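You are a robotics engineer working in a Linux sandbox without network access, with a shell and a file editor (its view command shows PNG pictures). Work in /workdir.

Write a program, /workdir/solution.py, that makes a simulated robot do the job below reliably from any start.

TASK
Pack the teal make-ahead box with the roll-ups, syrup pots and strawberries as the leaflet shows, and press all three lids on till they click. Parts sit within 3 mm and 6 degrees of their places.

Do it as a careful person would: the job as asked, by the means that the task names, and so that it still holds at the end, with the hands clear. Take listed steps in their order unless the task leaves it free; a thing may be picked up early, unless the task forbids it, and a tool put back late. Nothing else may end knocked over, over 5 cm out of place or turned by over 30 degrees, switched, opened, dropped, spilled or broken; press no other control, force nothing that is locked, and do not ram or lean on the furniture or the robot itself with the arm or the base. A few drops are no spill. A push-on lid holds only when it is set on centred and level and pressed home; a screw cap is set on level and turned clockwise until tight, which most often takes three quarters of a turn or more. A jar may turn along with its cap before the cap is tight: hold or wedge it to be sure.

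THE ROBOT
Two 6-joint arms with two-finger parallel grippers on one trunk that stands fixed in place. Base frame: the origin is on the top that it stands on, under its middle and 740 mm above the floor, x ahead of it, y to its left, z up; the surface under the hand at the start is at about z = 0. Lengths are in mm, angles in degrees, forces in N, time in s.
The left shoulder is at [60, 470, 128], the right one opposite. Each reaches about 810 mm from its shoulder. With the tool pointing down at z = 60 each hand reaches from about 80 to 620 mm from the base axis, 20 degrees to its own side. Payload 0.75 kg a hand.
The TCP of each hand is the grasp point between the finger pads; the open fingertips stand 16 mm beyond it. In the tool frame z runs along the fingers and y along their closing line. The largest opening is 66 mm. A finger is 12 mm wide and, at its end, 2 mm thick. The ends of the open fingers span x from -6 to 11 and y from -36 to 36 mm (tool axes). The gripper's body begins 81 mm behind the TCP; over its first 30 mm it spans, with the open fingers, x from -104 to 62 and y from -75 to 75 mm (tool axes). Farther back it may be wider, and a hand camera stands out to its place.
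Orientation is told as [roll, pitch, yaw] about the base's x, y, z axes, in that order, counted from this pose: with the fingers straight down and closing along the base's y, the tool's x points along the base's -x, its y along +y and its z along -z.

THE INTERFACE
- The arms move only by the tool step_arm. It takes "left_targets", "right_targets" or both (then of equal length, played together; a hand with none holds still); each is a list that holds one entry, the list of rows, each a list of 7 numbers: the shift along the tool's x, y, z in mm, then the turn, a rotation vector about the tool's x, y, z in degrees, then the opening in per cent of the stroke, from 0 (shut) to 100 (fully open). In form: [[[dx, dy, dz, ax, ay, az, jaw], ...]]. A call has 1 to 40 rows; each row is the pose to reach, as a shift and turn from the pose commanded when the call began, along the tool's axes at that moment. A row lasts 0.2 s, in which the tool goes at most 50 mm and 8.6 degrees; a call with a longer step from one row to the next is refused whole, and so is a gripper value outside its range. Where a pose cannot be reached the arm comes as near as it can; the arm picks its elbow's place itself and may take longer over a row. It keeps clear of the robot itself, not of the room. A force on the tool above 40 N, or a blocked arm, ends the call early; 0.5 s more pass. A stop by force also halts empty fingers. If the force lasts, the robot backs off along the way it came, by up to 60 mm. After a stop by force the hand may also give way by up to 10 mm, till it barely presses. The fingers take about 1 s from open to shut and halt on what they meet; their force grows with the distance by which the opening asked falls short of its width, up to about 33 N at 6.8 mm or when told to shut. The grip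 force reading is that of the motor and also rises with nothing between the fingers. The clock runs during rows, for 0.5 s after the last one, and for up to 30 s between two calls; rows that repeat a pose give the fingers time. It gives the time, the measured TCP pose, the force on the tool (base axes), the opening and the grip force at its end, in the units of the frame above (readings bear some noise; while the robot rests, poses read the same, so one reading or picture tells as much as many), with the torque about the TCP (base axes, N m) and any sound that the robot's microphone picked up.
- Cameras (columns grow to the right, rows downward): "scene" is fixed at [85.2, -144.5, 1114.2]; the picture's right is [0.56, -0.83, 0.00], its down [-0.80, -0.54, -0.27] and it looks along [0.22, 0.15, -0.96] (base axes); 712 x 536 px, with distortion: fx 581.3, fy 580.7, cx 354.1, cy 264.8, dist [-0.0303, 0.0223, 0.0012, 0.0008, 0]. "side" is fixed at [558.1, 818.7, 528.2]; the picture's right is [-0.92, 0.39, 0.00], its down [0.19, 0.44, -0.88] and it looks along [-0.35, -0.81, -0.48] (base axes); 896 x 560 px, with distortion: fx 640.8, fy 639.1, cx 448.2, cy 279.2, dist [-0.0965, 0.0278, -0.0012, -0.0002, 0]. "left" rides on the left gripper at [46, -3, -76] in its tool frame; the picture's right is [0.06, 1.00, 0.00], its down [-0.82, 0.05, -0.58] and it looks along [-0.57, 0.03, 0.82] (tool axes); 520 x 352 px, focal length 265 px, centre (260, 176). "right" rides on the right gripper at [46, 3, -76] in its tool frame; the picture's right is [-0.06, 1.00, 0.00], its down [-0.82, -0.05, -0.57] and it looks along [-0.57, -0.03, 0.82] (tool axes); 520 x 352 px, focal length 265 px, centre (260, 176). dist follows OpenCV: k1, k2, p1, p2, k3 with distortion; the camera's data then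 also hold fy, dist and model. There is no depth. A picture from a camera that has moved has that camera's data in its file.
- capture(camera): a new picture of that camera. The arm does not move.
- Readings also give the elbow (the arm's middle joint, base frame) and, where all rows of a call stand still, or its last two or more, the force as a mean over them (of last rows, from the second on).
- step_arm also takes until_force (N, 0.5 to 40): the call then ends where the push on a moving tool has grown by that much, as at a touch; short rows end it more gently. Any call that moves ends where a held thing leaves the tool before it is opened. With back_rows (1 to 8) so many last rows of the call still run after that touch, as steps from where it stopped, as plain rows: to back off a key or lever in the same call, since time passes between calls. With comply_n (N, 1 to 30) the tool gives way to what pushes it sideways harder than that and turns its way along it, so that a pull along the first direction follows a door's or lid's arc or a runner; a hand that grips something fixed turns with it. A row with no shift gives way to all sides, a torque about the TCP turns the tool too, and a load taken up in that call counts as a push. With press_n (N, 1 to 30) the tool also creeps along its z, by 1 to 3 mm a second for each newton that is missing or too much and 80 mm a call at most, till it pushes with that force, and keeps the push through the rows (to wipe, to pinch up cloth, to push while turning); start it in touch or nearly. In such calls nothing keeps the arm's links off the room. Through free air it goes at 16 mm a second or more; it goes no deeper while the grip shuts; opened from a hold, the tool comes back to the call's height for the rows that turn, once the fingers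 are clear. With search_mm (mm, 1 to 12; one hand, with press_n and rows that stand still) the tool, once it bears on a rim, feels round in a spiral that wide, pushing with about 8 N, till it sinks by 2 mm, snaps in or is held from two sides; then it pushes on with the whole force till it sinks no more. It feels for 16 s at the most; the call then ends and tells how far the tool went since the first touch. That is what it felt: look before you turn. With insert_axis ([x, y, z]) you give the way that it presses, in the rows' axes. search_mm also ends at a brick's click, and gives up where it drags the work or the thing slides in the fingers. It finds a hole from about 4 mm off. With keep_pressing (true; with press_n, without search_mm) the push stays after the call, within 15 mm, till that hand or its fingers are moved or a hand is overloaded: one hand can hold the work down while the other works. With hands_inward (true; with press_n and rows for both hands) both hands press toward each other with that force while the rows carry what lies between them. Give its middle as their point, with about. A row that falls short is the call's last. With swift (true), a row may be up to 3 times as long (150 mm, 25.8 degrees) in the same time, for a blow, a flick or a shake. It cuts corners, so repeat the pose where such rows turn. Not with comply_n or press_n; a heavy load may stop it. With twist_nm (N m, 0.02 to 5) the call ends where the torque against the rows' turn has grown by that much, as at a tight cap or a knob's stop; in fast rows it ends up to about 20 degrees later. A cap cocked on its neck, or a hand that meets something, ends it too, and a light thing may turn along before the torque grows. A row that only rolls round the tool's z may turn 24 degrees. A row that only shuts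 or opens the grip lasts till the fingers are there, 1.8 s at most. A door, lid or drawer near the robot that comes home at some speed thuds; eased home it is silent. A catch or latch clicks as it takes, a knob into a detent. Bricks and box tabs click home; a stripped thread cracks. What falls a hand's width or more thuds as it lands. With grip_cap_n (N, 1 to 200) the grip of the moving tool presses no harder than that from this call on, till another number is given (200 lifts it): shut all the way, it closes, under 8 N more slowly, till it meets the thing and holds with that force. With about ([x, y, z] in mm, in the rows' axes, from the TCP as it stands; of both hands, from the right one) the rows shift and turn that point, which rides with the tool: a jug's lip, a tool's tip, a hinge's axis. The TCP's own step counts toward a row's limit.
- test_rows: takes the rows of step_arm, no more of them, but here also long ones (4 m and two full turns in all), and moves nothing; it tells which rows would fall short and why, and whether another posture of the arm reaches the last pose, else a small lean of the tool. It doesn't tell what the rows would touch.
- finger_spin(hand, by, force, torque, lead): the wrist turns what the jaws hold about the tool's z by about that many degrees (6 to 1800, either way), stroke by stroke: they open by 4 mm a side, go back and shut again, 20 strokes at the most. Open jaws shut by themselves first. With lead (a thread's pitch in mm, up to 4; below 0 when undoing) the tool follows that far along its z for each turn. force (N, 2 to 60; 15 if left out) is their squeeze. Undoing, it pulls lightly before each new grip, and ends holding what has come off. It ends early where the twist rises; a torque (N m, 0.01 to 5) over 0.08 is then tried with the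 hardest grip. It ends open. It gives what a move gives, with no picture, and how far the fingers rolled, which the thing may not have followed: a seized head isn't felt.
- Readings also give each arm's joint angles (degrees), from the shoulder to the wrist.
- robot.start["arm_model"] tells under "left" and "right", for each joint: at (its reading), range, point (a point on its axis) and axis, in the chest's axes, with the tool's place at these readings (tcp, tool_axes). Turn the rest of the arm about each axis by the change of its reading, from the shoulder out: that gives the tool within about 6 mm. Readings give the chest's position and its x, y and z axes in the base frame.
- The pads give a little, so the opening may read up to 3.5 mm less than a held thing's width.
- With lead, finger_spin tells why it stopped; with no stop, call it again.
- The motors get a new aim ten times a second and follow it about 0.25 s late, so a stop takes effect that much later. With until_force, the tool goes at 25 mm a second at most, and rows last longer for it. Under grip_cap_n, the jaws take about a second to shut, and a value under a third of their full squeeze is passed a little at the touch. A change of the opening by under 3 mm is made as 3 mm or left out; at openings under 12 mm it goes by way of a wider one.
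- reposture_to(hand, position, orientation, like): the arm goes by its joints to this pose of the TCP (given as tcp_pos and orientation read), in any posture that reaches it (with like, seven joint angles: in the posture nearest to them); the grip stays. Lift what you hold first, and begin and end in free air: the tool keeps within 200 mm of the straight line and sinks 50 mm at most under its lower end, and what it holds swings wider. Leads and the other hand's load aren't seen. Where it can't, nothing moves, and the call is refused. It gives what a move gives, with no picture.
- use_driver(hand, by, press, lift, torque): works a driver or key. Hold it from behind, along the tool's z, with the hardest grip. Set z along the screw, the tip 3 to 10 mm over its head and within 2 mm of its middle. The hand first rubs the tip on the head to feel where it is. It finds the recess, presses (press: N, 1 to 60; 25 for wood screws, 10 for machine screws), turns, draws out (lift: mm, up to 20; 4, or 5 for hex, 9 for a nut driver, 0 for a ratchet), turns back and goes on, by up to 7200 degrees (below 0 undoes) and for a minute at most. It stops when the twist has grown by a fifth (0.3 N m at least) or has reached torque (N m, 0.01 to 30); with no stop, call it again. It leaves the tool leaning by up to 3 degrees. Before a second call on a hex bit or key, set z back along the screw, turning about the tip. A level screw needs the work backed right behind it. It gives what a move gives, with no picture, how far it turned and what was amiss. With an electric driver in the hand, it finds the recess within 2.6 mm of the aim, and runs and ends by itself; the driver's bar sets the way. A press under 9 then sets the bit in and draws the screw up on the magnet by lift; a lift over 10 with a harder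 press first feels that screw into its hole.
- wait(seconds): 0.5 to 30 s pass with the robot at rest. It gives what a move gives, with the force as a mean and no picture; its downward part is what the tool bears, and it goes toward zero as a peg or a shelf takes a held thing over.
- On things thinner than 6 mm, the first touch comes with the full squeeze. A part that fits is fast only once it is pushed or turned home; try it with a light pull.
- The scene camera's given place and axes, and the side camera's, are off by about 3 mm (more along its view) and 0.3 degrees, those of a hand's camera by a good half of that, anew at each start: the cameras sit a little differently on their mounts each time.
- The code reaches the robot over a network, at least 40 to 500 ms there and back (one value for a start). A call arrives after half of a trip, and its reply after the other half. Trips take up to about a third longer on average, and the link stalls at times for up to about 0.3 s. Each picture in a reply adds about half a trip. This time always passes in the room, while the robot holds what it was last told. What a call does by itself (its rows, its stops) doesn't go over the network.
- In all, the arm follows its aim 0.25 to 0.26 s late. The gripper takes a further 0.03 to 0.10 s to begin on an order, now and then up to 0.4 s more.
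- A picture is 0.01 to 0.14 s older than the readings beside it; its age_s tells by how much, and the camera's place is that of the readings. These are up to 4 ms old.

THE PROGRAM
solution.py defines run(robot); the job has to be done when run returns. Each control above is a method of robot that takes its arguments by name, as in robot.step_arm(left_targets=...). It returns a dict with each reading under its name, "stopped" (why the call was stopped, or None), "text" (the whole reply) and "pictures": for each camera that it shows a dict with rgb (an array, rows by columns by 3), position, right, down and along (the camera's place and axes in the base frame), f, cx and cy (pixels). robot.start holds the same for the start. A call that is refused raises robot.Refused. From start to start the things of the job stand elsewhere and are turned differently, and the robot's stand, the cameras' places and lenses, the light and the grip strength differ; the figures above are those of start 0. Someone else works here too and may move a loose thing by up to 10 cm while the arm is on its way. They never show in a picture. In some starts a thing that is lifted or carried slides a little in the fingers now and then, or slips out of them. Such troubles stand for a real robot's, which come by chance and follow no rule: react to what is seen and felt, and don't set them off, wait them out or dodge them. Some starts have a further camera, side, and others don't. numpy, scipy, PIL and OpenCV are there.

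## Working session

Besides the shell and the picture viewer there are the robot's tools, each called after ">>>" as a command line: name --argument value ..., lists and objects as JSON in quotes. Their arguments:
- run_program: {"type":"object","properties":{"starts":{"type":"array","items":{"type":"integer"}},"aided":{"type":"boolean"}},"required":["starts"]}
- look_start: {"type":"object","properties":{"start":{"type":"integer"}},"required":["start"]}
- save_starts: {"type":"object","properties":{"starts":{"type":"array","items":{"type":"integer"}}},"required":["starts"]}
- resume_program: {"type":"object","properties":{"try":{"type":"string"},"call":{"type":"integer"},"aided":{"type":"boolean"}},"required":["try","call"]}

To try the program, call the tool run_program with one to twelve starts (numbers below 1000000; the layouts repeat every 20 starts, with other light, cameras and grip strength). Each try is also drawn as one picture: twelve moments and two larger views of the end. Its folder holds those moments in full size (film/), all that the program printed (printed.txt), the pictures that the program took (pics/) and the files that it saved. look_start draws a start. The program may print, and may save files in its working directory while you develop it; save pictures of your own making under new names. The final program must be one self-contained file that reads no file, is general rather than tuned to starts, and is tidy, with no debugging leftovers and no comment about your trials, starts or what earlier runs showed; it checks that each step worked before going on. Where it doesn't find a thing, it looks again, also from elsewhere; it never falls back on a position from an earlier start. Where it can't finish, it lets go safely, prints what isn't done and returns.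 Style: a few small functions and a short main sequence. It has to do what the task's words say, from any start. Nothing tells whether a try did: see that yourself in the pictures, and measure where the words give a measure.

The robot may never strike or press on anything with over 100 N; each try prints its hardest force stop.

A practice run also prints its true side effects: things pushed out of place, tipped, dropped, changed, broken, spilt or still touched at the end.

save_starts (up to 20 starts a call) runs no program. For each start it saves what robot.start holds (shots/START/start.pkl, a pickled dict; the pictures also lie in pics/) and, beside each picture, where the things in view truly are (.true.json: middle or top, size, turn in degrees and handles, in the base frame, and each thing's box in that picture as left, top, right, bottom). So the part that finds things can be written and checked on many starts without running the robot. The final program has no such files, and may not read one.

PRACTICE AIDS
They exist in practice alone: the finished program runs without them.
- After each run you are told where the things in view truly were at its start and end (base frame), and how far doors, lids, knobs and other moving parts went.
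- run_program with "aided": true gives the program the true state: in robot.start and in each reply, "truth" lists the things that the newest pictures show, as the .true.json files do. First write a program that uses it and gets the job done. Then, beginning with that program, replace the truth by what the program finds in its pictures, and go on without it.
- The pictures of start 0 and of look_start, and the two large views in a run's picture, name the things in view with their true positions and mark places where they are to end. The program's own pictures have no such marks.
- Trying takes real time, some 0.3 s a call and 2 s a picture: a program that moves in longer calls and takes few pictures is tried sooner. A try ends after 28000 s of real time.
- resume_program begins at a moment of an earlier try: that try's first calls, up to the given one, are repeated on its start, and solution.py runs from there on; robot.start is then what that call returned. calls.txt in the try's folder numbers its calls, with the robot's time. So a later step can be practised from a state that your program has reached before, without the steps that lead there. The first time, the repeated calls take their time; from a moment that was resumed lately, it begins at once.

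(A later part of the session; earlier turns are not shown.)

```bash
cd /workdir; ls; ls dev dev/src runs; cat dev/exlib.py; cat dev/ex4.py
```

```text
dev
pics
runs
shots
solution.py
start0
w
dev:
b1.py
ex1.py
ex2.py
ex3.py
ex4.py
exlib.py
f1.py
k1.py
k2.py
kin_test.py
p1.py
plot.py
sheet.py
src
t1.py
t10.py
t2.py
t3.py
t4.py
t5.py
t6.py
t7.py
t8.py
t9.py
tool.py
v0.py

dev/src:
a_geometry.py
b_vision.py

runs:
002_start7
003_start7
004_start7
005_start12
006_start12
import numpy as np, pickle, time
from scipy.spatial.transform import Rotation as Rot
R0 = np.diag([-1., 1., -1.])
def rpy(o): return Rot.from_euler('xyz', o, degrees=True).as_matrix() @ R0
SH = {'left': np.array([60., 470, 128]), 'right': np.array([60., -470, 128])}
def ik(side, p, R):
    w = np.array(p, float) - 199.8 * R[:, 2] - SH[side]
    q1 = np.arctan2(w[1], w[0]); r = np.hypot(w[0], w[1]); d = np.linalg.norm(w)
    a, b, off = np.hypot(59.55, 300), 300., np.arctan2(59.55, 300)
    c = (d * d - a * a - b * b) / (2 * a * b)
    if c > 1: return None, d
    e = np.arccos(c)
    q2 = np.arctan2(r, w[2]) - np.arctan2(b * np.sin(e), a + b * np.cos(e)) - off
    q4 = e + off
    M = Rot.from_euler('ZY', [q1, q2 + q4]).as_matrix().T @ R
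    q5, q6, q7 = Rot.from_matrix(M).as_euler('ZYZ')
    return np.degrees([q1, q2, q4, q5, q6, q7]), d
LOG = []
class Arm:
    def __init__(s, robot, side):
        s.robot, s.side = robot, side
        s.r = robot.start
        s.p, s.R = s.pos(), s.rot()
        s.jaw = 100 * s.r[s.side + '_opening'] / 66
    def pos(s): return np.array(s.r[s.side + '_tcp_pos'])
    def rot(s): return rpy(s.r[s.side + '_orientation'])
    def rows(s, p, R, jaw, step=40, turn=8):
        d = s.R.T @ (p - s.p); w = Rot.from_matrix(s.R.T @ R).as_rotvec(degrees=True)
        n = int(max(1, np.ceil(np.linalg.norm(d) / step), np.ceil(np.linalg.norm(w) / turn)))
        return [[*(d * k / n), *(w * k / n), jaw] for k in range(1, n + 1)]
    def go(s, p=None, o=None, jaw=None, step=40, hold=0, tag='', **kw):
        p = s.p if p is None else np.array(p, float); R = s.R if o is None else (rpy(o) if np.ndim(o) == 1 else o)
        q, d = ik(s.side, p, R)
        if q is None or d > 602 or q[4] > 125:
            print('UNREACHABLE', s.side, p, o, d, q); return None
        if jaw is not None: s.jaw = jaw
        rows = s.rows(p, R, s.jaw, step); rows += rows[-1:] * hold
        s.r = s.robot.step_arm(**{s.side + '_targets': [[[float(v) for v in r] for r in rows]]}, **kw)
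        s.p, s.R = p, R
        LOG.append(dict(kind='go', side=s.side, tag=tag, p=p, R=R, r=s.r))
        e = Rot.from_matrix(s.rot() @ R.T).as_rotvec(degrees=True)
        extra = [l for l in s.r['text'].split('\n') if not l.startswith(('left_', 'right_', 'chest', 'clock', 'left joints', 'right joints'))]
        print(tag, s.side, 't', s.r['clock'], 'cmd', p.round(1), 'err', (s.pos() - p).round(1), e.round(1), 'F', s.r[s.side + '_contact_force'], 'open', s.r[s.side + '_opening'], s.r[s.side + '_grasp_force'], extra)
        if s.r['stopped'] or 'out of reach' in s.r['text']: s.p, s.R = s.pos(), s.rot()
        return s.r
    def snap(s, tag='', cam=None):
        r = s.robot.capture(camera=cam or s.side)
        LOG.append(dict(kind='snap', side=s.side, tag=tag, p=s.p, R=s.R, r=r, last=s.r))
        return r
def save(): pickle.dump(LOG, open('log.pkl', 'wb'))
def fk(side, q):
    R = np.eye(3); p = SH[side].copy()
    for a, ax, off in zip(q, 'zyyzyz', [(0, 0, 0), (59.55, 0, 300), (0, 0, 300), (0, 0, 0), (0, 0, 199.8), (0, 0, 0)]):
        R = R @ Rot.from_euler(ax, a, degrees=True).as_matrix(); p = p + R @ off
    return p, R
def sync(A, p, o):
    A.r = A.robot.reposture_to(hand=A.side, position=[float(v) for v in p], orientation=[float(v) for v in o]); A.p, A.R = np.array(p, float), rpy(o)
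    print('sync', A.r['clock'], A.pos(), A.r[A.side + '_orientation'], A.r[A.side + '_joint angles'], A.r['stopped'], A.r['text'].split('\n')[-4:-2])
def run(robot):
    L, R = Arm(robot, 'left'), Arm(robot, 'right')
    rng = np.random.default_rng(0)
    tr = robot.start['truth']; tr = tr['things'] if isinstance(tr, dict) else tr
    L.go([350, 400, 220], [0, 0, 0]); R.go([330, -300, 220], [0, 0, 0])
    def orbit(A, c, views, tag):
        for yaw, pitch, h, back in views:
            Rm = Rot.from_euler('z', yaw, degrees=True).as_matrix() @ rpy([0, pitch, 0])
            p = np.array(c, float) - Rm[:, 2] * h + Rm[:, 0] * back
            q, d = ik(A.side, p, Rm)
            if q is None or d > 595 or q[4] > 122 or abs(q[5]) > 170 or p[2] < 85: print('skip', tag, yaw); continue
            A.go(p, Rm, hold=1); A.snap(tag)
    box = [t for t in tr if t['name'] == 'make-ahead box'][0]['centre']
    for A, s in ((L, 1), (R, -1)):
        y0 = -60 * s
        orbit(A, [box[0] - 20, box[1] + 30 * s, 30], [(y0 + a, p, h, b) for a, p, h, b in ((0, 0, 160, 0), (60, 0, 130, 40), (120, 10, 160, 20), (60, -15, 120, 130), (0, -10, 110, 150), (-60, 0, 110, 120), (-120, 10, 150, 20), (-60, 15, 190, 0))], 'box')
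        A.go([300, 330 * s, 220], [0, 0, 0])
    orbit(L, [253, 185, 20], [(a, p, 85, b) for a, p, b in ((60, 0, -10), (30, -25, 0), (0, 0, 40), (-30, -25, 0), (-60, 0, -30), (-90, -25, 0), (-120, 0, 30), (-150, -25, 0), (-180, 0, -20), (-200, -25, 0))], 'berry')
    orbit(L, [260, 335, 25], [(a, p, 80, b) for a, p, b in ((-170, 0, 0), (-120, -20, 0), (-60, 0, 30), (0, 0, -30), (50, -20, 0))], 'pot')
    orbit(L, [410, 380, 20], [(a, p, 110, b) for a, p, b in ((60, 0, 20), (0, -20, 10), (0, 10, 0), (-45, 0, 30), (-90, -20, 20), (-90, 10, 0), (-140, 0, 30))], 'rack')
    L.go([300, 330, 220], [0, 0, 0])
    orbit(R, [415, -315, 20], [(a, p, h, b) for a, p, h, b in ((-60, 0, 150, 20), (0, -20, 90, 90), (0, 10, 170, 0), (45, 0, 100, 30), (90, -20, 90, 110), (90, 10, 170, 0), (90, 0, 75, -10), (140, 0, 130, 30), (180, 0, 90, 90))], 'lid')
    R.go([270, -30, 220], [0, 0, 0]); R.go([270, -30, 130])
    q0 = ik('right', np.array([270, -30, 110.]), rpy([0, 0, 0]))[0]
    for mode in ('one', 'slow', 'hold', 'force', 'tiny'):
        for k in range(10):
            R.go(*fk('right', q0 - [1.2, 2.5, 2, 1.2, 1.2, 1.2]), tag='up')
            if mode == 'one': R.go(*fk('right', q0), tag=mode)
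            if mode == 'slow': R.go(*fk('right', q0), step=2, tag=mode)
            if mode == 'hold': R.go(*fk('right', q0), step=10, hold=15, tag=mode)
            if mode == 'force': R.go(*fk('right', q0), step=10, tag=mode, until_force=25)
            if mode == 'tiny':
                for j in (.4, .3, .2, .1, 0): R.go(*fk('right', q0 - j), step=10, tag=mode if j == 0 else 'pre')
    save()
```

```bash
cd /workdir; cat dev/src/a_geometry.py dev/src/b_vision.py
```

```text
"""Packs the make-ahead box as its leaflet shows and presses the three lids on.

The scene camera finds the things; the hand cameras measure them by matching
outlines of known shapes. The same pictures calibrate the arms, whose motor
readings are some degrees off. Lengths are in mm, angles in degrees.
"""
import cv2
import numpy as np
from numpy.linalg import inv, norm
from scipy import ndimage
from scipy.spatial import ConvexHull
from scipy.spatial.transform import Rotation


# ---------------------------------------------------------------- geometry

def pose(place=(0, 0, 0), turn=(0, 0, 0)):
    """A 4 x 4 pose from a place and a rotation vector."""
    T = np.eye(4)
    T[:3, :3] = cv2.Rodrigues(np.radians(np.asarray(turn, float)))[0]
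    T[:3, 3] = place
    return T


def level(x=0, y=0, z=0, yaw=0):
    return pose((x, y, z), (0, 0, yaw))


def twist(T):
    """The place and the rotation vector of a pose, as six numbers."""
    return np.r_[T[:3, 3], Rotation.from_matrix(T[:3, :3]).as_rotvec(degrees=True)]


def nudged(T, step):
    return T @ pose(step[:3], step[3:])


def heading(T):
    return np.degrees(np.arctan2(T[1, 0], T[0, 0]))


def wrap(angle, period=360):
    return (angle + period / 2) % period - period / 2


def carried(T, points):
    return np.asarray(points, float) @ T[:3, :3].T + T[:3, 3]


def block(xs, ys, zs):
    return np.array([(x, y, z) for x in xs for y in ys for z in zs], float)


def lathe(profile, sides=32):
    """The corners of a round solid from its (radius, height) profile."""
    a = np.arange(sides) * 2 * np.pi / sides
    return np.vstack([np.c_[r * np.cos(a), r * np.sin(a), np.full(sides, z)] for r, z in profile])


def rounded(x, y, radius, profile, steps=3):
    """Copies of an (outset, height) profile round a rectangle with round corners."""
    out, z = np.array(profile, float).T
    loop = []
    for k, (sx, sy) in enumerate([(1, 1), (-1, 1), (-1, -1), (1, -1)]):
        for a in (k + np.linspace(0, 1, steps + 1)) * np.pi / 2:
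            loop.append(np.c_[sx * (x - radius) + (radius + out) * np.cos(a),
                              sy * (y - radius) + (radius + out) * np.sin(a), z])
    return loop


def wall(loop):
    """The convex pieces between neighbouring profiles of a closed loop."""
    return [np.r_[a, b] for a, b in zip(loop, loop[1:] + loop[:1]) if norm(a - b) > 1e-6]


class Shape:
    """A union of convex solids, with sample points along its edges."""

    def __init__(self, solids, spacing=3.0):
        hulls = [ConvexHull(points) for points in solids]
        self.corners = [h.points[h.vertices] for h in hulls]
        self.planes = [np.unique(h.equations.round(5), axis=0) for h in hulls]
        samples = []
        for k, hull in enumerate(hulls):
            rows = self._edge_samples(hull, spacing)
            for planes in self.planes[:k] + self.planes[k + 1:]:
                rows = rows[(rows[:, :3] @ planes[:, :3].T + planes[:, 3]).max(1) > 0.02]
            samples.append(rows)
        samples = np.vstack(samples)
        self.points, self.along, self.face_a, self.face_b = np.split(samples[:, :12], 4, axis=1)
        self.length = samples[:, 12]
        self.sharp = (self.face_a * self.face_b).sum(1) < 0.6

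    @staticmethod
    def _edge_samples(hull, spacing):
        rows, normals = [], hull.equations[:, :3]
        for i, triangle in enumerate(hull.simplices):
            for corner, j in enumerate(hull.neighbors[i]):
                if j > i and normals[i] @ normals[j] < 0.9999:
                    a, b = hull.points[np.delete(triangle, corner)]
                    size = norm(b - a)
                    n = max(1, round(size / spacing))
                    rows += [[*(a + (b - a) * (m + 0.5) / n), *(b - a) / size,
                              *normals[i], *normals[j], size / n] for m in range(n)]
        return np.array(rows)

    def depth(self, T, rays, grow=0.0):
        """How deep the rays (x, y, 1) of a camera go before they meet the shape at T."""
        depth, back = np.full(len(rays), np.inf), inv(T)
        origin, ways = back[:3, 3], rays @ back[:3, :3].T
        for corners, planes in zip(self.corners, self.planes):
            seen, near = carried(T, corners), slice(None)
            if seen[:, 2].min() > 5:
                flat = seen[:, :2] / seen[:, 2:]
                margin = (2 * abs(grow) + 0.1) / seen[:, 2].min()
                near = ((rays[:, :2] > flat.min(0) - margin) & (rays[:, :2] < flat.max(0) + margin)).all(1)
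                if not near.any():
                    continue
            slope = ways[near] @ planes[:, :3].T + 1e-12
            t = -(planes[:, :3] @ origin + planes[:, 3] - grow) / slope
            enter, leave = np.where(slope < 0, t, 0).max(1), np.where(slope > 0, t, np.inf).min(1)
            depth[near] = np.minimum(depth[near], np.where(enter < leave, enter, np.inf))
        return depth


# ---------------------------------------------------------------- pictures

class View:
    """A picture without distortion, in colours that make the table top look the same."""

    def __init__(self, picture, balance=1.0):
        rgb = picture["rgb"]
        self.focal = picture["f"]
        self.centre = np.array([picture["cx"], picture["cy"]]) - 0.5
        if picture.get("dist") is not None:
            u, v = self.centre
            given = np.array([[self.focal, 0, u], [0, picture["fy"], v], [0, 0, 1]])
            ideal = np.array([[self.focal, 0, u], [0, self.focal, v], [0, 0, 1]])
            rgb = cv2.undistort(rgb, given, np.array(picture["dist"], float), None, ideal)
        self.image = cv2.GaussianBlur((rgb * balance).astype(np.float32), (0, 0), 0.6)
        self.size = np.array(rgb.shape[1::-1])

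    def pixels(self, points):
        return points[..., :2] / points[..., 2:] * self.focal + self.centre

    def rays(self, pixels):
        return np.c_[(pixels - self.centre) / self.focal, np.ones(len(pixels))]

    def holds(self, pixels):
        return ((pixels > 3) & (pixels < self.size - 4)).all(-1)

    def colours(self, pixels):
        return cv2.remap(self.image, pixels.astype(np.float32), None, cv2.INTER_LINEAR,
                         borderMode=cv2.BORDER_REPLICATE)


class Outline:
    """The edges of a shape that a view shows, given the shape's pose T in the camera."""

    def __init__(self, view, shape, T, covers=()):
        points, turn = carried(T, shape.points), T[:3, :3]
        front_a = (shape.face_a @ turn.T * points).sum(1) < 0
        front_b = (shape.face_b @ turn.T * points).sum(1) < 0
        drawn = np.where(shape.sharp, front_a | front_b, front_a ^ front_b)
        i = np.flatnonzero(drawn & (points[:, 2] > 20))
        i = i[view.holds(view.pixels(points[i]))]
        for cover, place, grow in [*covers, (shape, T, -0.1)]:
            i = i[cover.depth(place, points[i] / points[i, 2:], grow) > points[i, 2] - 0.3]
        points, self.index = points[i], i
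        self.pixels = view.pixels(points)
        step = view.pixels(points + 0.1 * shape.along[i] @ turn.T) - self.pixels + 1e-9
        self.tangent = step / norm(step, axis=1, keepdims=True)
        self.normal = self.tangent @ [[0, 1], [-1, 0]]
        inside = [np.isfinite(shape.depth(T, view.rays(self.pixels + s * self.normal))) for s in (1.2, -1.2)]
        self.normal[inside[0]] *= -1
        self.outer = inside[0] != inside[1]
        self.weight = np.minimum(10 * norm(step, axis=1) * shape.length[i], 6) * np.where(self.outer, 1, 0.3)
        pull = np.c_[self.normal, -(self.normal * points[:, :2]).sum(1) / points[:, 2]]
        pull = pull * view.focal / points[:, 2:] @ turn
        self.slopes = np.c_[pull, np.radians(np.cross(shape.points[i], pull))]

    def evidence(self, view, tint, reach):
        """Where edges cross each sample's normal, and how much each looks like the shape's."""
        steps = np.arange(-2 * reach - 6, 2 * reach + 7) / 2
        line = self.pixels[:, None] + steps[:, None] * self.normal[:, None]
        strips = [view.colours(line + s * self.tangent[:, None]) for s in (-1, 0, 1)]
        colour = sum(strips) / 3
        scale = ndimage.uniform_filter1d(colour.mean(2), 9, axis=1) + 40
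        change = norm(np.roll(colour, -1, 1) - np.roll(colour, 1, 1), axis=2) / scale
        sideways = norm(strips[2] - strips[0], axis=2) / scale / 2
        before, after = np.roll(change, 1, 1), np.roll(change, -1, 1)
        peak = (change > before) & (change >= after) & (abs(steps) <= reach)
        offset = steps + peak * 0.25 * (before - after) / np.minimum(before - 2 * change + after, -1e-6)
        hue = tint(colour)
        drop = np.clip(np.roll(hue, 4, 1) - np.roll(hue, -4, 1), -0.2, 0.8)
        likeness = np.where(self.outer[:, None], 0.2 + drop, 0.6)
        return offset, peak * likeness * change ** 2 / (change ** 2 + 4 * sideways ** 2 + 0.04 ** 2)


def best_guess(outline, strength, doubt, reach):
    """The step of pose, among those that the doubt allows, that lays most samples on edges."""
    random = np.random.default_rng(0)
    rows, middle = np.arange(len(strength))[:, None], strength.shape[1] // 2
    mean, spread, firmness = np.zeros(6), doubt, inv(doubt)
    for blur in np.geomspace(max(reach / 5, 1.5), 0.8, 6):
        field = np.minimum(ndimage.gaussian_filter1d(strength, 2 * blur, axis=1) * 5 * blur, 1)
        guesses = random.multivariate_normal(mean, spread, 600, check_valid="ignore")
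        columns = np.clip(np.rint(2 * outline.slopes @ guesses.T).astype(int) + middle, 0, 2 * middle)
        score = 0.1 * outline.weight @ field[rows, columns] - 0.5 * (guesses @ firmness * guesses).sum(1)
        best = guesses[np.argsort(score)[-30:]]
        mean, spread = best[-8:].mean(0), 1.5 * np.cov(best.T)
    return mean


def match(view, shape, tint, T, doubt, covers=()):
    """Lays a shape on its edges, starting from T with the covariance doubt.

    Gives the pose, the information and the pull that the edges have on it,
    and the share of the outline that they confirm; None if little is in view.
    """
    expected, firmness = T, inv(doubt)
    for stage in range(4):
        outline = Outline(view, shape, T, covers)
        if outline.weight.sum() < 25:
            return None
        J = outline.slopes
        if stage == 0:
            reach = int(np.clip(3 * np.sqrt(np.percentile((J @ doubt * J).sum(1), 80)), 3, 60))
            T = nudged(T, best_guess(outline, outline.evidence(view, tint, reach)[1], doubt, reach))
            continue
        offset, strength = outline.evidence(view, tint, 7)
        step, so_far = np.zeros(6), twist(inv(expected) @ T)
        for width in np.geomspace(2.5 / stage, 0.7, 6):
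            miss = offset - (J @ step)[:, None]
            vote = strength * np.exp(-0.5 * (miss / width) ** 2)
            total = vote.sum(1)
            weight = outline.weight * total / (total + 0.15) / (15 * width ** 2)
            information = J.T @ (J * weight[:, None])
            pull = J.T @ (weight * (vote * miss).sum(1) / (total + 1e-9))
            step += np.linalg.solve(information + firmness, pull - firmness @ (so_far + step))
        T = nudged(T, step)
    share = np.average(np.minimum(total / 0.6, 1), weights=outline.weight * outline.outer + 1e-6)
    return T, information, firmness @ twist(inv(expected) @ T), share
```

```bash
cd /workdir; cat dev/tool.py dev/b1.py dev/k1.py dev/k2.py dev/p1.py
```

```text
"""development helpers"""
import sys, pickle, glob, inspect, time
import numpy as np, cv2
np.set_printoptions(precision=2, suppress=True, linewidth=220)
for f in sorted(glob.glob('/workdir/dev/src/*.py')): exec(compile(open(f).read(), f, 'exec'))
R0 = np.diag([-1., 1., -1.])
def readpose(r, side):
    T = np.eye(4); T[:3, :3] = Rotation.from_euler('xyz', r[side + '_orientation'], degrees=True).as_matrix() @ R0; T[:3, 3] = r[side + '_tcp_pos']; return T
def campose(p):
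    T = np.eye(4); T[:3, :3] = Rotation.from_matrix(np.c_[p['right'], p['down'], p['along']]).as_matrix(); T[:3, 3] = p['position']; return T
def drawn(v, items, scale=3, covers=(), gamma=1):
    im = cv2.resize((255 * np.clip(v.image / 255, 0, 1) ** gamma).astype(np.uint8)[:, :, ::-1], None, fx=scale, fy=scale, interpolation=cv2.INTER_CUBIC)
    for sh, T, col in items:
        o = Outline(v, sh, T, covers)
        for p, out in zip(o.pixels, o.outer): cv2.circle(im, tuple(np.round(((p + .5) * scale - .5) * 4).astype(int)), 4 if out else 3, col if out else (255, 0, 255), -1, shift=2)
    return im
def grid(ims, cols, out='/workdir/w/s.png'):
    ims = list(ims); h = max(i.shape[0] for i in ims); w = max(i.shape[1] for i in ims)
    ims = [np.pad(i, ((0, h - i.shape[0]), (0, w - i.shape[1]), (0, 0))) for i in ims]
    while len(ims) % cols: ims.append(np.zeros_like(ims[0]))
    cv2.imwrite(out, np.vstack([np.hstack(ims[i:i + cols]) for i in range(0, len(ims), cols)]))
def sig(*s): return np.diag(np.square(np.array(s, float)))
def corr(v, sh, tint, T, covers=(), width=1.):
    o = Outline(v, sh, T, covers)
    if len(o.index) < 3: return None
    off, st = o.evidence(v, tint, int(max(6, 3 * width))); vote = st * np.exp(-.5 * (off / width) ** 2); tot = vote.sum(1)
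    return o, (vote * off).sum(1) / (tot + 1e-9), o.weight * tot / (tot + .15)
def sens(make, par, free, sh, spacing):
    """motion of each sample of sh per unit of each parameter (through the edge's end points)"""
    S0 = make(**par); P0 = np.vstack(S0); ab = np.zeros((len(sh.points), 3)); base = 0; rows = []; pts = []
    for s in S0:
        h = ConvexHull(s); nn = h.equations[:, :3]
        for i, tri in enumerate(h.simplices):
            for c, j in enumerate(h.neighbors[i]):
                if j > i and nn[i] @ nn[j] < .9999:
                    a, b = np.delete(tri, c); n = max(1, round(norm(s[a] - s[b]) / spacing))
                    rows += [(a + base, b + base, (m + .5) / n) for m in range(n)]
        base += len(s)
    rows = np.array(rows); a, b, t = rows[:, 0].astype(int), rows[:, 1].astype(int), rows[:, 2:]
    from scipy.spatial import cKDTree
    k = cKDTree(P0[a] * (1 - t) + P0[b] * t).query(sh.points)[1]; a, b, t = a[k], b[k], t[k]
    D = []
    for f in free:
        d = (np.vstack(make(**{**par, f: par[f] + .01})) - P0) / .01; D.append(d[a] * (1 - t) + d[b] * t)
    return D
def defaults(f): return {k: p.default for k, p in inspect.signature(f).parameters.items()}
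def bundle(obs, poses, priors, make, par, free, tint, iters=6, spacing=2., widths=None, psig=3., only_outer=False):
    """obs: (view, group, covers, extra kwargs of make); poses[group], priors[group]=(T0,cov)"""
    par = dict(par); par0 = dict(par); groups = list(poses); ng = len(free); N = ng + 6 * len(groups)
    for it in range(iters):
        width = widths[it] if widths is not None else 1.
        A = np.zeros((N, N)); b = np.zeros(N); cache = {}; rs = []; sh_ = []
        A[:ng, :ng] += np.eye(ng) / psig ** 2; b[:ng] -= np.array([par[f] - par0[f] for f in free]) / psig ** 2
        for g in groups:
            k = ng + 6 * groups.index(g); F = inv(priors[g][1]); A[k:k + 6, k:k + 6] += F; b[k:k + 6] -= F @ twist(inv(priors[g][0]) @ poses[g])
        for v, g, covers, kw in obs:
            key = tuple(kw.items())
            if key not in cache:
                sh = Shape(make(**{**par, **kw}), spacing); cache[key] = sh, sens(make, {**par, **kw}, free, sh, spacing)
            sh, D = cache[key]; c = corr(v, sh, tint, poses[g], covers, width)
            if c is None: continue
            o, r, w = c
            if only_outer: w = w * o.outer
            J = np.zeros((len(r), N)); k = ng + 6 * groups.index(g); J[:, k:k + 6] = o.slopes
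            for m, d in enumerate(D): J[:, m] = (o.slopes[:, :3] * d[o.index]).sum(1)
            rs.append(np.sqrt((w * r * r).sum() / (w.sum() + 1e-9))); sh_.append(w.sum() / o.weight.sum()); w = w / (15 * width ** 2)
            A += J.T @ (J * w[:, None]); b += J.T @ (w * r)
        d = np.linalg.solve(A, b) * 1.3
        for f, dd in zip(free, d): par[f] += dd
        for k, g in enumerate(groups): poses[g] = nudged(poses[g], d[ng + 6 * k:ng + 6 * k + 6])
    sd = np.sqrt(np.diag(inv(A)))[:ng]
    print(', '.join(f'{f}={par[f]:.2f}({s:.2f})' for f, s in zip(free, sd)), '| rms %.3f share %.2f' % (np.mean(rs), np.mean(sh_)))
    return par
exec(open('dev/tool.py').read())
def teal(c):
    r,g,b=np.moveaxis(c,-1,0); return np.clip(((g+b)/2-r)/((g+b)/2+r+20)*5,-.1,1)
def fingers(w):
    one=np.array([(9.1,0,16),(-1.3,0,16),(23.6,35,-60),(-30.2,8.1,-62)])+(0,w/2,0)
    return [one,one*(1,-1,1)]
def box(a=115,b=93,h=56,t=3,rc=7,c=.9,cb=1.5,dr=0,fl=3.5,fz=13.3,x0=16.9,x1=58,y0=20.6,y1=73.8,ft=1.35,sx=8.8,g=2.66,rt=2.8,rz=42.5,ry=83.6,rx=106.3,cx=83.7,cy=47.1,r0=19.9,r1=21.4,rh=10.7):
    S=wall(rounded(a,b,rc,[(-dr-cb,0),(-dr,cb),(0,h-c),(-c,h),(-t+c,h),(-t,h-c),(-t-dr,0.5)]))
    for s in (-1,1):
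        for y in (y0,y1): S.append(block((x0,x1),(s*y-ft,s*y+ft),(1,fz)))
        S.append(block((x1-ft,x1+ft),(s*(y0-ft+.3),s*(y1+ft-.3)),(1,fz+.01)))
        for k in (-1,1): S.append(block((sx+k*g,sx+k*(g+rt)),(s*ry,s*(b-t+1)),(1,rz)))
        S.append(block((rx,a-t+1),(s*g,s*(g+rt)),(1,rz)))
        S+=[p+(cx,s*cy,0) for p in wall(rounded(r1,r1,r1,[(0,1),(0,rh),(r0-r1,rh),(r0-r1,1)],4))]
    return S+[block((-a+2.5,a-2.5),(-b+2.5,b-2.5),(.6,fl))]
if __name__=='__main__':
    L=[l for l in pickle.load(open('runs/005_start12/log.pkl','rb')) if l['kind']=='snap' and l['tag']=='box']
    Ts=pickle.load(open('w/T12.pkl','rb'))
    MOUNT={'left':pose((46.39,-2.54,-75.6),(-28.087,-26.462,83.622)),'right':pose((46.5,2.6,-75.45),(-26.872,-28.548,90.208))}
    F=Shape(fingers(66)); dark=lambda c: np.clip((110-c.max(-1))/50,0,1)
    t=time.time(); sh=Shape(box()); print('build',time.time()-t,len(sh.points))
    obs=[];poses={};pri={}
    for k,l in enumerate(L):
        v=View(l['r']['pictures'][l['side']]); TF=match(v,F,dark,inv(MOUNT[l['side']]),sig(2,2,2.5,.25,.25,.25))[0]
        cov=[(F,TF,1.)]; t=time.time(); T,H,_,share=match(v,sh,teal,Ts[k],sig(3,3,3,1,1,1),cov)
        if k%6==0: print(k,l['side'],twist(TF@MOUNT[l['side']]),twist(inv(Ts[k])@T),round(share,2),np.sqrt(np.diag(inv(H))),round(time.time()-t,2))
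        obs.append((v,k,cov,{})); poses[k]=T; pri[k]=(T,sig(9,9,9,3,3,3))
    par=bundle(obs,poses,pri,box,defaults(box),'h t rc c cb dr fz x0 x1 y0 y1 ft sx g rt rz ry rx cx cy r0 r1 rh'.split(),teal,10,widths=[.8]*10)
    pickle.dump((par,poses),open('w/box12.pkl','wb')); sh=Shape(box(**par))
    grid([drawn(obs[k][0],[(sh,poses[k],(0,0,255))],1.9,obs[k][2]) for k in (0,9,30,40)],2)
__name__='x'; exec(open('dev/b1.py').read())
from scipy.optimize import least_squares
sys.path.insert(0,'dev'); import plot
SH={'left':(60,470,128),'right':(60,-470,128)}
LINKS=[((0,0,0),2),((0,0,0),1),((59.55,0,300),1),((0,0,200),2),((0,0,100),1),((0,0,104.8),2)]
def frames(side,q):
    T=pose(SH[side]); F=[]
    for a,(off,ax) in zip(q,LINKS): T=T@pose(off,np.eye(3)[ax]*a); F.append(T)
    return F+[T@pose((0,0,95))]
def ik(side,T):
    w=T[:3,3]-199.8*T[:3,2]-SH[side]; q1=np.arctan2(w[1],w[0]); r=np.hypot(w[0],w[1]); a,b,off=np.hypot(59.55,300),300.,np.arctan2(59.55,300)
    e=np.arccos(np.clip((w@w-a*a-b*b)/(2*a*b),-1,1)); q2=np.arctan2(r,w[2])-np.arctan2(b*np.sin(e),a+b*np.cos(e))-off; q4=e+off
    return np.degrees([q1,q2,q4,*Rotation.from_matrix(Rotation.from_euler('ZY',[q1,q2+q4]).as_matrix().T@T[:3,:3]).as_euler('ZYZ')])
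def torques(F,cx=0):
    M=[(.8,(0,0,0)),(.8,(20,0,210)),(.32,(0,0,105)),(.41,(0,0,50)),(.12,(0,0,45)),(.8,(cx,0,0))]
    C=[carried(f,c) for f,(m,c) in zip(F,M)]
    return np.array([sum(F[j][:3,LINKS[j][1]]@np.cross(C[k]-F[j][:3,3],(0,0,-9.81e-3*M[k][0])) for k in range(j,6)) for j in range(6)])
def jac(F):
    T=F[-1]; R=T[:3,:3].T
    return np.array([np.r_[R@np.radians(np.cross(f[:3,ax],T[:3,3]-f[:3,3])),R@f[:3,ax]] for f,(_,ax) in zip(F,LINKS)]).T
MOUNT={'left':pose((46.39,-2.54,-75.6),(-28.087,-26.462,83.622)),'right':pose((46.5,2.6,-75.45),(-26.872,-28.548,90.208))}
dark=lambda c: np.clip((110-c.max(-1))/50,0,1)
def fingers(w):
    one=np.array([(8.75,0,16),(-1.5,0,16),(23.2,36.7,-60),(-29.85,7.9,-62)])+(0,w/2,0)
    return [one,one*(1,-1,1)]
if len(sys.argv)>1:
  ALL=pickle.load(open('runs/005_start12/log.pkl','rb'))
  L=[l for l in ALL if l['kind']=='snap' and l['tag']=='box']
  par,poses=pickle.load(open('w/box12.pkl','rb')); par.update(c=.5,h=56,fz=par['fz']+2,rz=par['rz']+2,rh=par['rh']+2); sh=Shape(box(**par)); F=Shape(fingers(66)); ims=[]
  for side in ('right','left'):
    ks=[k for k,l in enumerate(L) if l['side']==side]; V=[View(L[k]['r']['pictures'][side]) for k in ks]
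    TF=inv(MOUNT[side])@pose(*np.split(np.mean([twist(MOUNT[side]@match(v,F,dark,inv(MOUNT[side]),sig(2,2,2.5,.25,.25,.25))[0]) for v in V],0),2))
    M=[match(v,sh,teal,poses[k]@pose((0,0,-2)),sig(2,2,2,1,1,1),[(F,TF,1)]) for v,k in zip(V,ks)]
    Q=[ik(side,readpose(L[k]['last'],side)) for k in ks]; TAU=np.array([torques(frames(side,q),10) for q in Q])
    DIR=np.sign(np.diff(np.array([Q[0]]+Q),axis=0))
    W=[np.linalg.cholesky(inv(inv(m[1]+np.eye(6)*.01)+sig(.2,.2,.2,.05,.05,.05))).T for m in M]
    def res(x,model,raw=False):
        B=level(266+x[0],-33+x[1],0,-7+x[2]); out=[]
        for q,tau,d,m,w in zip(Q,TAU,DIR,M,W):
            qq=q+x[3:9]+x[9:15]*tau*('sag' in model)+x[15:21]*d*('dir' in model)+x[21:27]*np.tanh(tau/.03)*('sgn' in model)
            Fr=frames(side,qq); C=Fr[-1]@inv(TF)@pose(x[27:30],x[30:33])
            if raw: e=twist(inv(Fr[-1])@B@inv(m[0])@inv(pose(x[27:30],x[30:33]))@TF); out.append(np.r_[e,np.linalg.solve(jac(Fr),e)])
            else: out.append(w@twist(inv(m[0])@inv(C)@B))
        if raw: return np.array(out)
        return np.r_[np.concatenate(out),x[:3]/.3,x[3:9]/3,x[9:15]/1,x[15:27]/.5,x[27:30]/(.3 if 'mount' not in model else 3),x[30:33]/(.1 if 'mount' not in model else 1)]
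    for model in ('','sag','sag dir','sag sgn','sag mount'):
        s=least_squares(res,np.zeros(33),args=(model,)); e=res(s.x,model,True)
        print(side,model,'cost %.0f'%s.cost,'rms',e.std(0)); print('    off',s.x[3:9],'sag',s.x[9:15],'dir',s.x[15:21],'sgn',s.x[21:27],'mount',s.x[27:])
sys_argv=__import__('sys').argv[:]; __import__('sys').argv[1:]=[]; exec(open('dev/k1.py').read())
FS={}
def fing(w):
    if w not in FS: FS[w]=Shape(fingers(w))
    return FS[w]
def getmount(side,V):
    return inv(MOUNT[side])@pose(*np.split(np.mean([twist(MOUNT[side]@match(v,fing(66),dark,inv(MOUNT[side]),sig(2,2,2.5,.25,.25,.25))[0]) for v in V],0),2))
def load(run,tags):
    out=[]
    for l in pickle.load(open(f'runs/{run}/log.pkl','rb')):
        if l['kind']=='snap' and l['tag'] in tags and l['side'] in l['r']['pictures'] and l['last'][l['side']+'_opening']>45:
            s=l['side']; q=ik(s,readpose(l['last'],s))
            out.append(dict(side=s,tag=l['tag'],v=View(l['r']['pictures'][s]),q=q,tau=torques(frames(s,q),10),w=l['last'][s+'_opening']))
    return out
def camera(o,K,TF): return frames(o['side'],o['q']+K[:6]+K[6:12]*o['tau'])[-1]@pose(K[12:15],K[15:18])@inv(TF)
KS=np.r_[[3]*6,.01,.3,.3,.3,.3,.01,.3,.3,.3,.1,.1,.1]
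def joint(O,x,TF,B0,make,par,free,tint,iters,width,local=(.3,.3,.3,.1,.1,.1)):
    par=dict(par); par0=dict(par); ng=len(free); nx=39; PL=inv(sig(*local))
    XS=np.r_[.3,.3,.3,KS,KS]
    def rel(o,x):
        K=x[3:21] if o['side']=='left' else x[21:39]
        return inv(pose(*np.split(o['d'],2)))@inv(camera(o,K,TF[o['side']])@TF[o['side']])@B0@level(x[0],x[1],0,x[2])
    for o in O: o.setdefault('d',np.zeros(6))
    for it in range(iters):
        sh=Shape(make(**par),2.); D=sens(make,par,free,sh,2.); N=ng+nx
        A=np.diag(np.r_[np.full(ng,1/4.),1/XS**2]); b=-A@np.r_[[par[f]-par0[f] for f in free],x]; loc=[]; st=[]
        for o in O:
            tf=TF[o['side']]; T=rel(o,x); o['T']=tf@T; o['cov']=[(fing(o['w']),tf,1.)]
            c=corr(o['v'],sh,tint,o['T'],o['cov'],width)
            if c is None: continue
            ol,r,w=c; st.append((np.sqrt((w*r*r).sum()/(w.sum()+1e-9)),(w*ol.outer).sum()/((ol.weight*ol.outer).sum()+1e-9))); o['st']=st[-1]; w=w/(15*width**2)
            Jx=np.zeros((6,nx))
            for i in list(range(3))+list(range(3,21) if o['side']=='left' else range(21,39)):
                xx=x.copy(); xx[i]+=.01; Jx[:,i]=twist(inv(T)@rel(o,xx))/.01
            Jd=np.array([twist(inv(T)@inv(pose(*np.split(e*.01,2)))@T)/.01 for e in np.eye(6)]).T
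            Jg=np.c_[np.array([(ol.slopes[:,:3]*d[ol.index]).sum(1) for d in D]).T.reshape(len(r),-1),ol.slopes@Jx]; J=ol.slopes@Jd
            Hi=inv(J.T@(J*w[:,None])+PL); C=J.T@(Jg*w[:,None]); bl=J.T@(w*r)-PL@o['d']
            A+=Jg.T@(Jg*w[:,None])-C.T@Hi@C; b+=Jg.T@(w*r)-C.T@Hi@bl; loc.append((o,Hi,C,bl))
        d=np.linalg.solve(A,b)
        for f,dd in zip(free,d): par[f]+=dd*1.3
        x=x+d[ng:]*1.3
        for o,Hi,C,bl in loc: o['d']=o['d']+Hi@(bl-C@d)*1.3
    sd=np.sqrt(np.diag(inv(A)))
    print(', '.join(f'{f}={par[f]:.2f}({s:.2f})' for f,s in zip(free,sd)),'| rms,share',np.mean(st,0))
    print(' box',x[:3],'\n L',x[3:21],'\n R',x[21:],'\n local rms',np.std([o['d'] for o in O],0))
    return x,par
if sys_argv[1:]==['1']:
    O=load('005_start12',('box','rparts','lparts'))+load('006_start12',('fing',))
    TF={s:getmount(s,[o['v'] for o in O if o['side']==s and o['tag']=='box']) for s in MOUNT}
    x=np.zeros(39); x[3:9]=[0.02,0.19,0.3,0.8,0.65,-0.72]; x[10:12]=[0,-.11]; x[21:27]=[1.21,1.2,0.18,-3.43,-0.36,1.06]; x[28:32]=[-.07,-.18,-.36,-.32]
    B0=level(266,-33,0,-7); par=defaults(box); par.update(c=.6,rc=6,cx=84,cy=47.4,y1=74.2,x1=58.4)
    x,par=joint(O,x,TF,B0,box,par,[],teal,4,2.5)
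    free='a b h rc c cb dr fz x0 x1 y0 y1 ft sx g rt rz ry rx cx cy r0 r1 rh'.split()
    x,par=joint(O,x,TF,B0,box,par,free,teal,4,1.3)
    x,par=joint(O,x,TF,B0,box,par,free,teal,6,.8)
    pickle.dump((x,par,TF),open('w/kin12.pkl','wb')); sh=Shape(box(**par))
    grid([drawn(O[k]['v'],[(sh,O[k]['T'],(0,0,255))],1.9,O[k]['cov']) for k in (40,58,-6,-1)],2)
ARG=__import__('sys').argv[1:]; __import__('sys').argv[1:]=[]; exec(open('dev/k2.py').read())
x,bpar,TF=pickle.load(open('w/kin12.pkl','rb'))
O=load('005_start12',('box','rparts','lparts'))+load('006_start12',('fing',))
for o in O:
    o['C']=camera(o,x[3:21] if o['side']=='left' else x[21:],TF[o['side']]); o['cov']=[(fing(o['w']),TF[o['side']],1.)]
def chans(c): return np.moveaxis(c,-1,0)
def white(c): return np.log(c.min(-1)+20)
def warm(c): r,g,b=chans(c); return 2.5*(r-b)/(r+b+20)
def red(c): r,g,b=chans(c); return 2.5*(r-g)/(r+g+20)
def yellow(c): r,g,b=chans(c); return 2.5*(g-b)/(g+b+20)
def plate(a=50,t=2,h=46,cx=3,cz=3,r=.5):
    return np.array([(s*x,k*y,z) for s in(-1,1) for k in(-1,1) for x,y,z in((a-cx,t,0),(a,t,cz),(a,t,h))])
def short(a=50,t=2,h=46,cx=3,cz=3): return [plate(a,t,h,cx,cz)]
def long_(a=88.5,t=2,h=46,cx=3,cz=3,g=2.6,rt=2.8,ry=6,rz=36,z0=.2): return [plate(a,t,h,cx,cz)]+[block((s*g,s*(g+rt)),(-ry,ry),(z0,rz)) for s in(-1,1)]
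def rack(a=54,b=86,t=3,fx=32,ft=2,h=40,r0=51,r1=53.8,ry0=10,ry1=84,rz=9,px=37,pw=3,pt=1.5,pz=11,p1=12,p2=43,p3=50,p4=81):
    S=[block((-a,a),(-b,b),(0,t)),block((-fx,fx),(-ft,ft),(1,h))]
    for s in(-1,1):
        for k in(-1,1):
            S.append(block((s*r0,s*r1),(k*ry0,k*ry1),(1,rz)))
            S+=[block((s*px-pw,s*px+pw),(k*p-pt,k*p+pt),(1,pz)) for p in(p1,p2,p3,p4)]
    return S
def roll(a=47.5,r=12.7,e=2,f=2): return [lathe([(r-f,-a),(r,-a+e),(r,a-e),(r-f,a)])[:,[2,0,1]]+(0,0,13)]
def pot(r0=17,r1=20,r2=21,z1=29,h=33,ri=19.5,zs=24): return [lathe([(r0,0),(r1,z1+.5)]),lathe([(r2,z1),(r2,h)])]
def potlid(r=24,h=10,c=1,r0=24): return [lathe([(r0,0),(r,h-c),(r-c,h)])]
def berry(pitch=25,cx=0,cz=17,a0=6,a1=12,a2=15.5,a3=16.3,a4=15,a5=12.5,a6=9,a7=5,z0=-20,z7=21,z8=23):
    P=lathe([(a0,z0),(a1,-17),(a2,-11.5),(a3,-5),(a4,2),(a5,9),(a6,16),(a7,z7),(1.5,z8)],24)[:,[2,0,1]]
    return [carried(pose((cx,0,cz),(0,pitch,0)),P)]
def lid(a=118.5,b=96.5,h=12,t=2.5,hx=35,hy=6,hz=27,c=1.5):
    return [block((-a,a),(-b,b),(0,h)),np.vstack(rounded(hx,hy,2,[(0,h-1),(0,hz-c),(-c,hz)],2))]
def fitshape(views,T0,make,free,tint,par=None,covers=(),prior=(1,1,1,.2,.2,1),widths=(3,2,1.5,1,1,.8,.8,.8),local=(.3,.3,.3,.08,.08,.08),spacing=1.5):
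    par=dict(par or defaults(make)); par0=dict(par); ng=len(free); Ts=[t.copy() for t in T0]; PL=inv(sig(*local))
    for width in widths:
        sh=Shape(make(**par),spacing); D=sens(make,par,free,sh,spacing); N=ng+6*len(Ts)
        A=np.diag(np.r_[np.full(ng,1/9.),np.tile(1/np.square(prior),len(Ts))]); b=-A@np.r_[[par[f]-par0[f] for f in free],np.concatenate([twist(inv(a)@t) for a,t in zip(T0,Ts)])]; st=[]
        for o in views:
            for k,T in enumerate(Ts):
                cov=o['cov']+[(s,inv(o['C'])@t,1.) for s,t in covers]+[(sh,inv(o['C'])@t,1.) for j,t in enumerate(Ts) if j!=k]
                c=corr(o['v'],sh,tint,inv(o['C'])@T,cov,width)
                if c is None: continue
                ol,r,w=c; st.append((np.sqrt((w*r*r).sum()/(w.sum()+1e-9)),(w*ol.outer).sum()/((ol.weight*ol.outer).sum()+1e-9))); w=w/(15*width**2)
                Jg=np.zeros((len(r),N)); Jg[:,ng+6*k:ng+6*k+6]=J=ol.slopes
                for m,d in enumerate(D): Jg[:,m]=(J[:,:3]*d[ol.index]).sum(1)
                Hi=inv(J.T@(J*w[:,None])+PL); C=J.T@(Jg*w[:,None]); A+=Jg.T@(Jg*w[:,None])-C.T@Hi@C; b+=Jg.T@(w*r)-C.T@Hi@J.T@(w*r)
        d=np.linalg.solve(A,b)*1.3
        for f,dd in zip(free,d): par[f]+=dd
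        Ts=[nudged(T,d[ng+6*k:ng+6*k+6]) for k,T in enumerate(Ts)]
    sd=np.sqrt(np.diag(inv(A)))
    print(make.__name__,', '.join(f'{f}={par[f]:.2f}({s:.2f})' for f,s in zip(free,sd)),'| rms,share',np.mean(st,0),[twist(inv(a)@t) for a,t in zip(T0,Ts)])
    return par,Ts
def show(o,sh,Ts,scale=4,size=(160,120),covers=()):
    im=drawn(o['v'],[(sh,inv(o['C'])@T,(255,0,0)) for T in Ts],scale,o['cov']+[(s,inv(o['C'])@t,1.) for s,t in covers])
    c=o['v'].pixels(carried(inv(o['C'])@Ts[0],[0,0,15])); a=np.clip(c-np.array(size)/2,0,o['v'].size-size).astype(int)*scale
    return im[int(a[1]):int(a[1]+size[1]*scale),int(a[0]):int(a[0]+size[0]*scale)]
RP=[o for o in O if o['tag']=='rparts']; LP=[o for o in O if o['tag']=='lparts']
if ARG==['1']:
    ims=[]
    TL,TS=level(283,-260,4,-90),level(243,-225,4,-90)
    p,T=fitshape(RP[:9],[TS],short,'a t h cx cz'.split(),white,covers=[(Shape(long_()),TL)]); ims+=[show(RP[k],Shape(short(**p)),T,3,(220,140)) for k in(1,2,6)]
    p,T=fitshape(RP[:9],[TL],long_,'a t h cx cz g rt ry rz'.split(),white,covers=[(Shape(short()),TS)]); ims+=[show(RP[k],Shape(long_(**p)),T,3,(220,140)) for k in(2,5,8)]
    p,T=fitshape(RP[13:],[level(255,-425,4)],potlid,'r h c r0'.split(),yellow); ims+=[show(RP[k],Shape(potlid(**p)),T,3,(220,140)) for k in(13,14)]
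    p,T=fitshape(RP[:14],[level(415,-315,4,-90)],lid,'a b h hx hy hz c'.split(),teal,covers=[(Shape(long_()),TL)]); ims+=[show(RP[k],Shape(lid(**p)),T,3,(220,140)) for k in(12,)]
    ims+=[show(RP[k],Shape(lid(**p)),T,1.25,(520,336)) for k in(2,9,10)]
    grid(ims,3)
if ARG==['2']:
    ims=[]
    p,T=fitshape(LP[:6],[level(410,380,4,-90)],rack,list(defaults(rack)),warm,widths=(4,3,3,2,2,1.5,1,1,.8,.8,.8)); ims+=[show(LP[k],Shape(rack(**p)),T,2,(330,230)) for k in(1,3,4)]
    p,T=fitshape(LP[3:12],[level(xx,225,9,-90) for xx in(372,316,428,484)],roll,'a r e f'.split(),warm); ims+=[show(LP[k],Shape(roll(**p)),T,2,(330,230)) for k in(6,7,8)]
    p,T=fitshape(LP[8:],[level(253,yy,4.5,-90) for yy in(185,260)],berry,list(defaults(berry)),red,prior=(.3,.3,.3,.1,.1,2)); ims+=[show(LP[k],Shape(berry(**p)),T,4,(165,115)) for k in(9,10,11)]
    p,T=fitshape(LP[3:],[level(260,yy,4.5) for yy in(335,410)],pot,'r0 r1 r2 z1 h'.split(),white); ims+=[show(LP[k],Shape(pot(**p)),T,4,(165,115)) for k in(12,13,4)]
    grid(ims,3)
```

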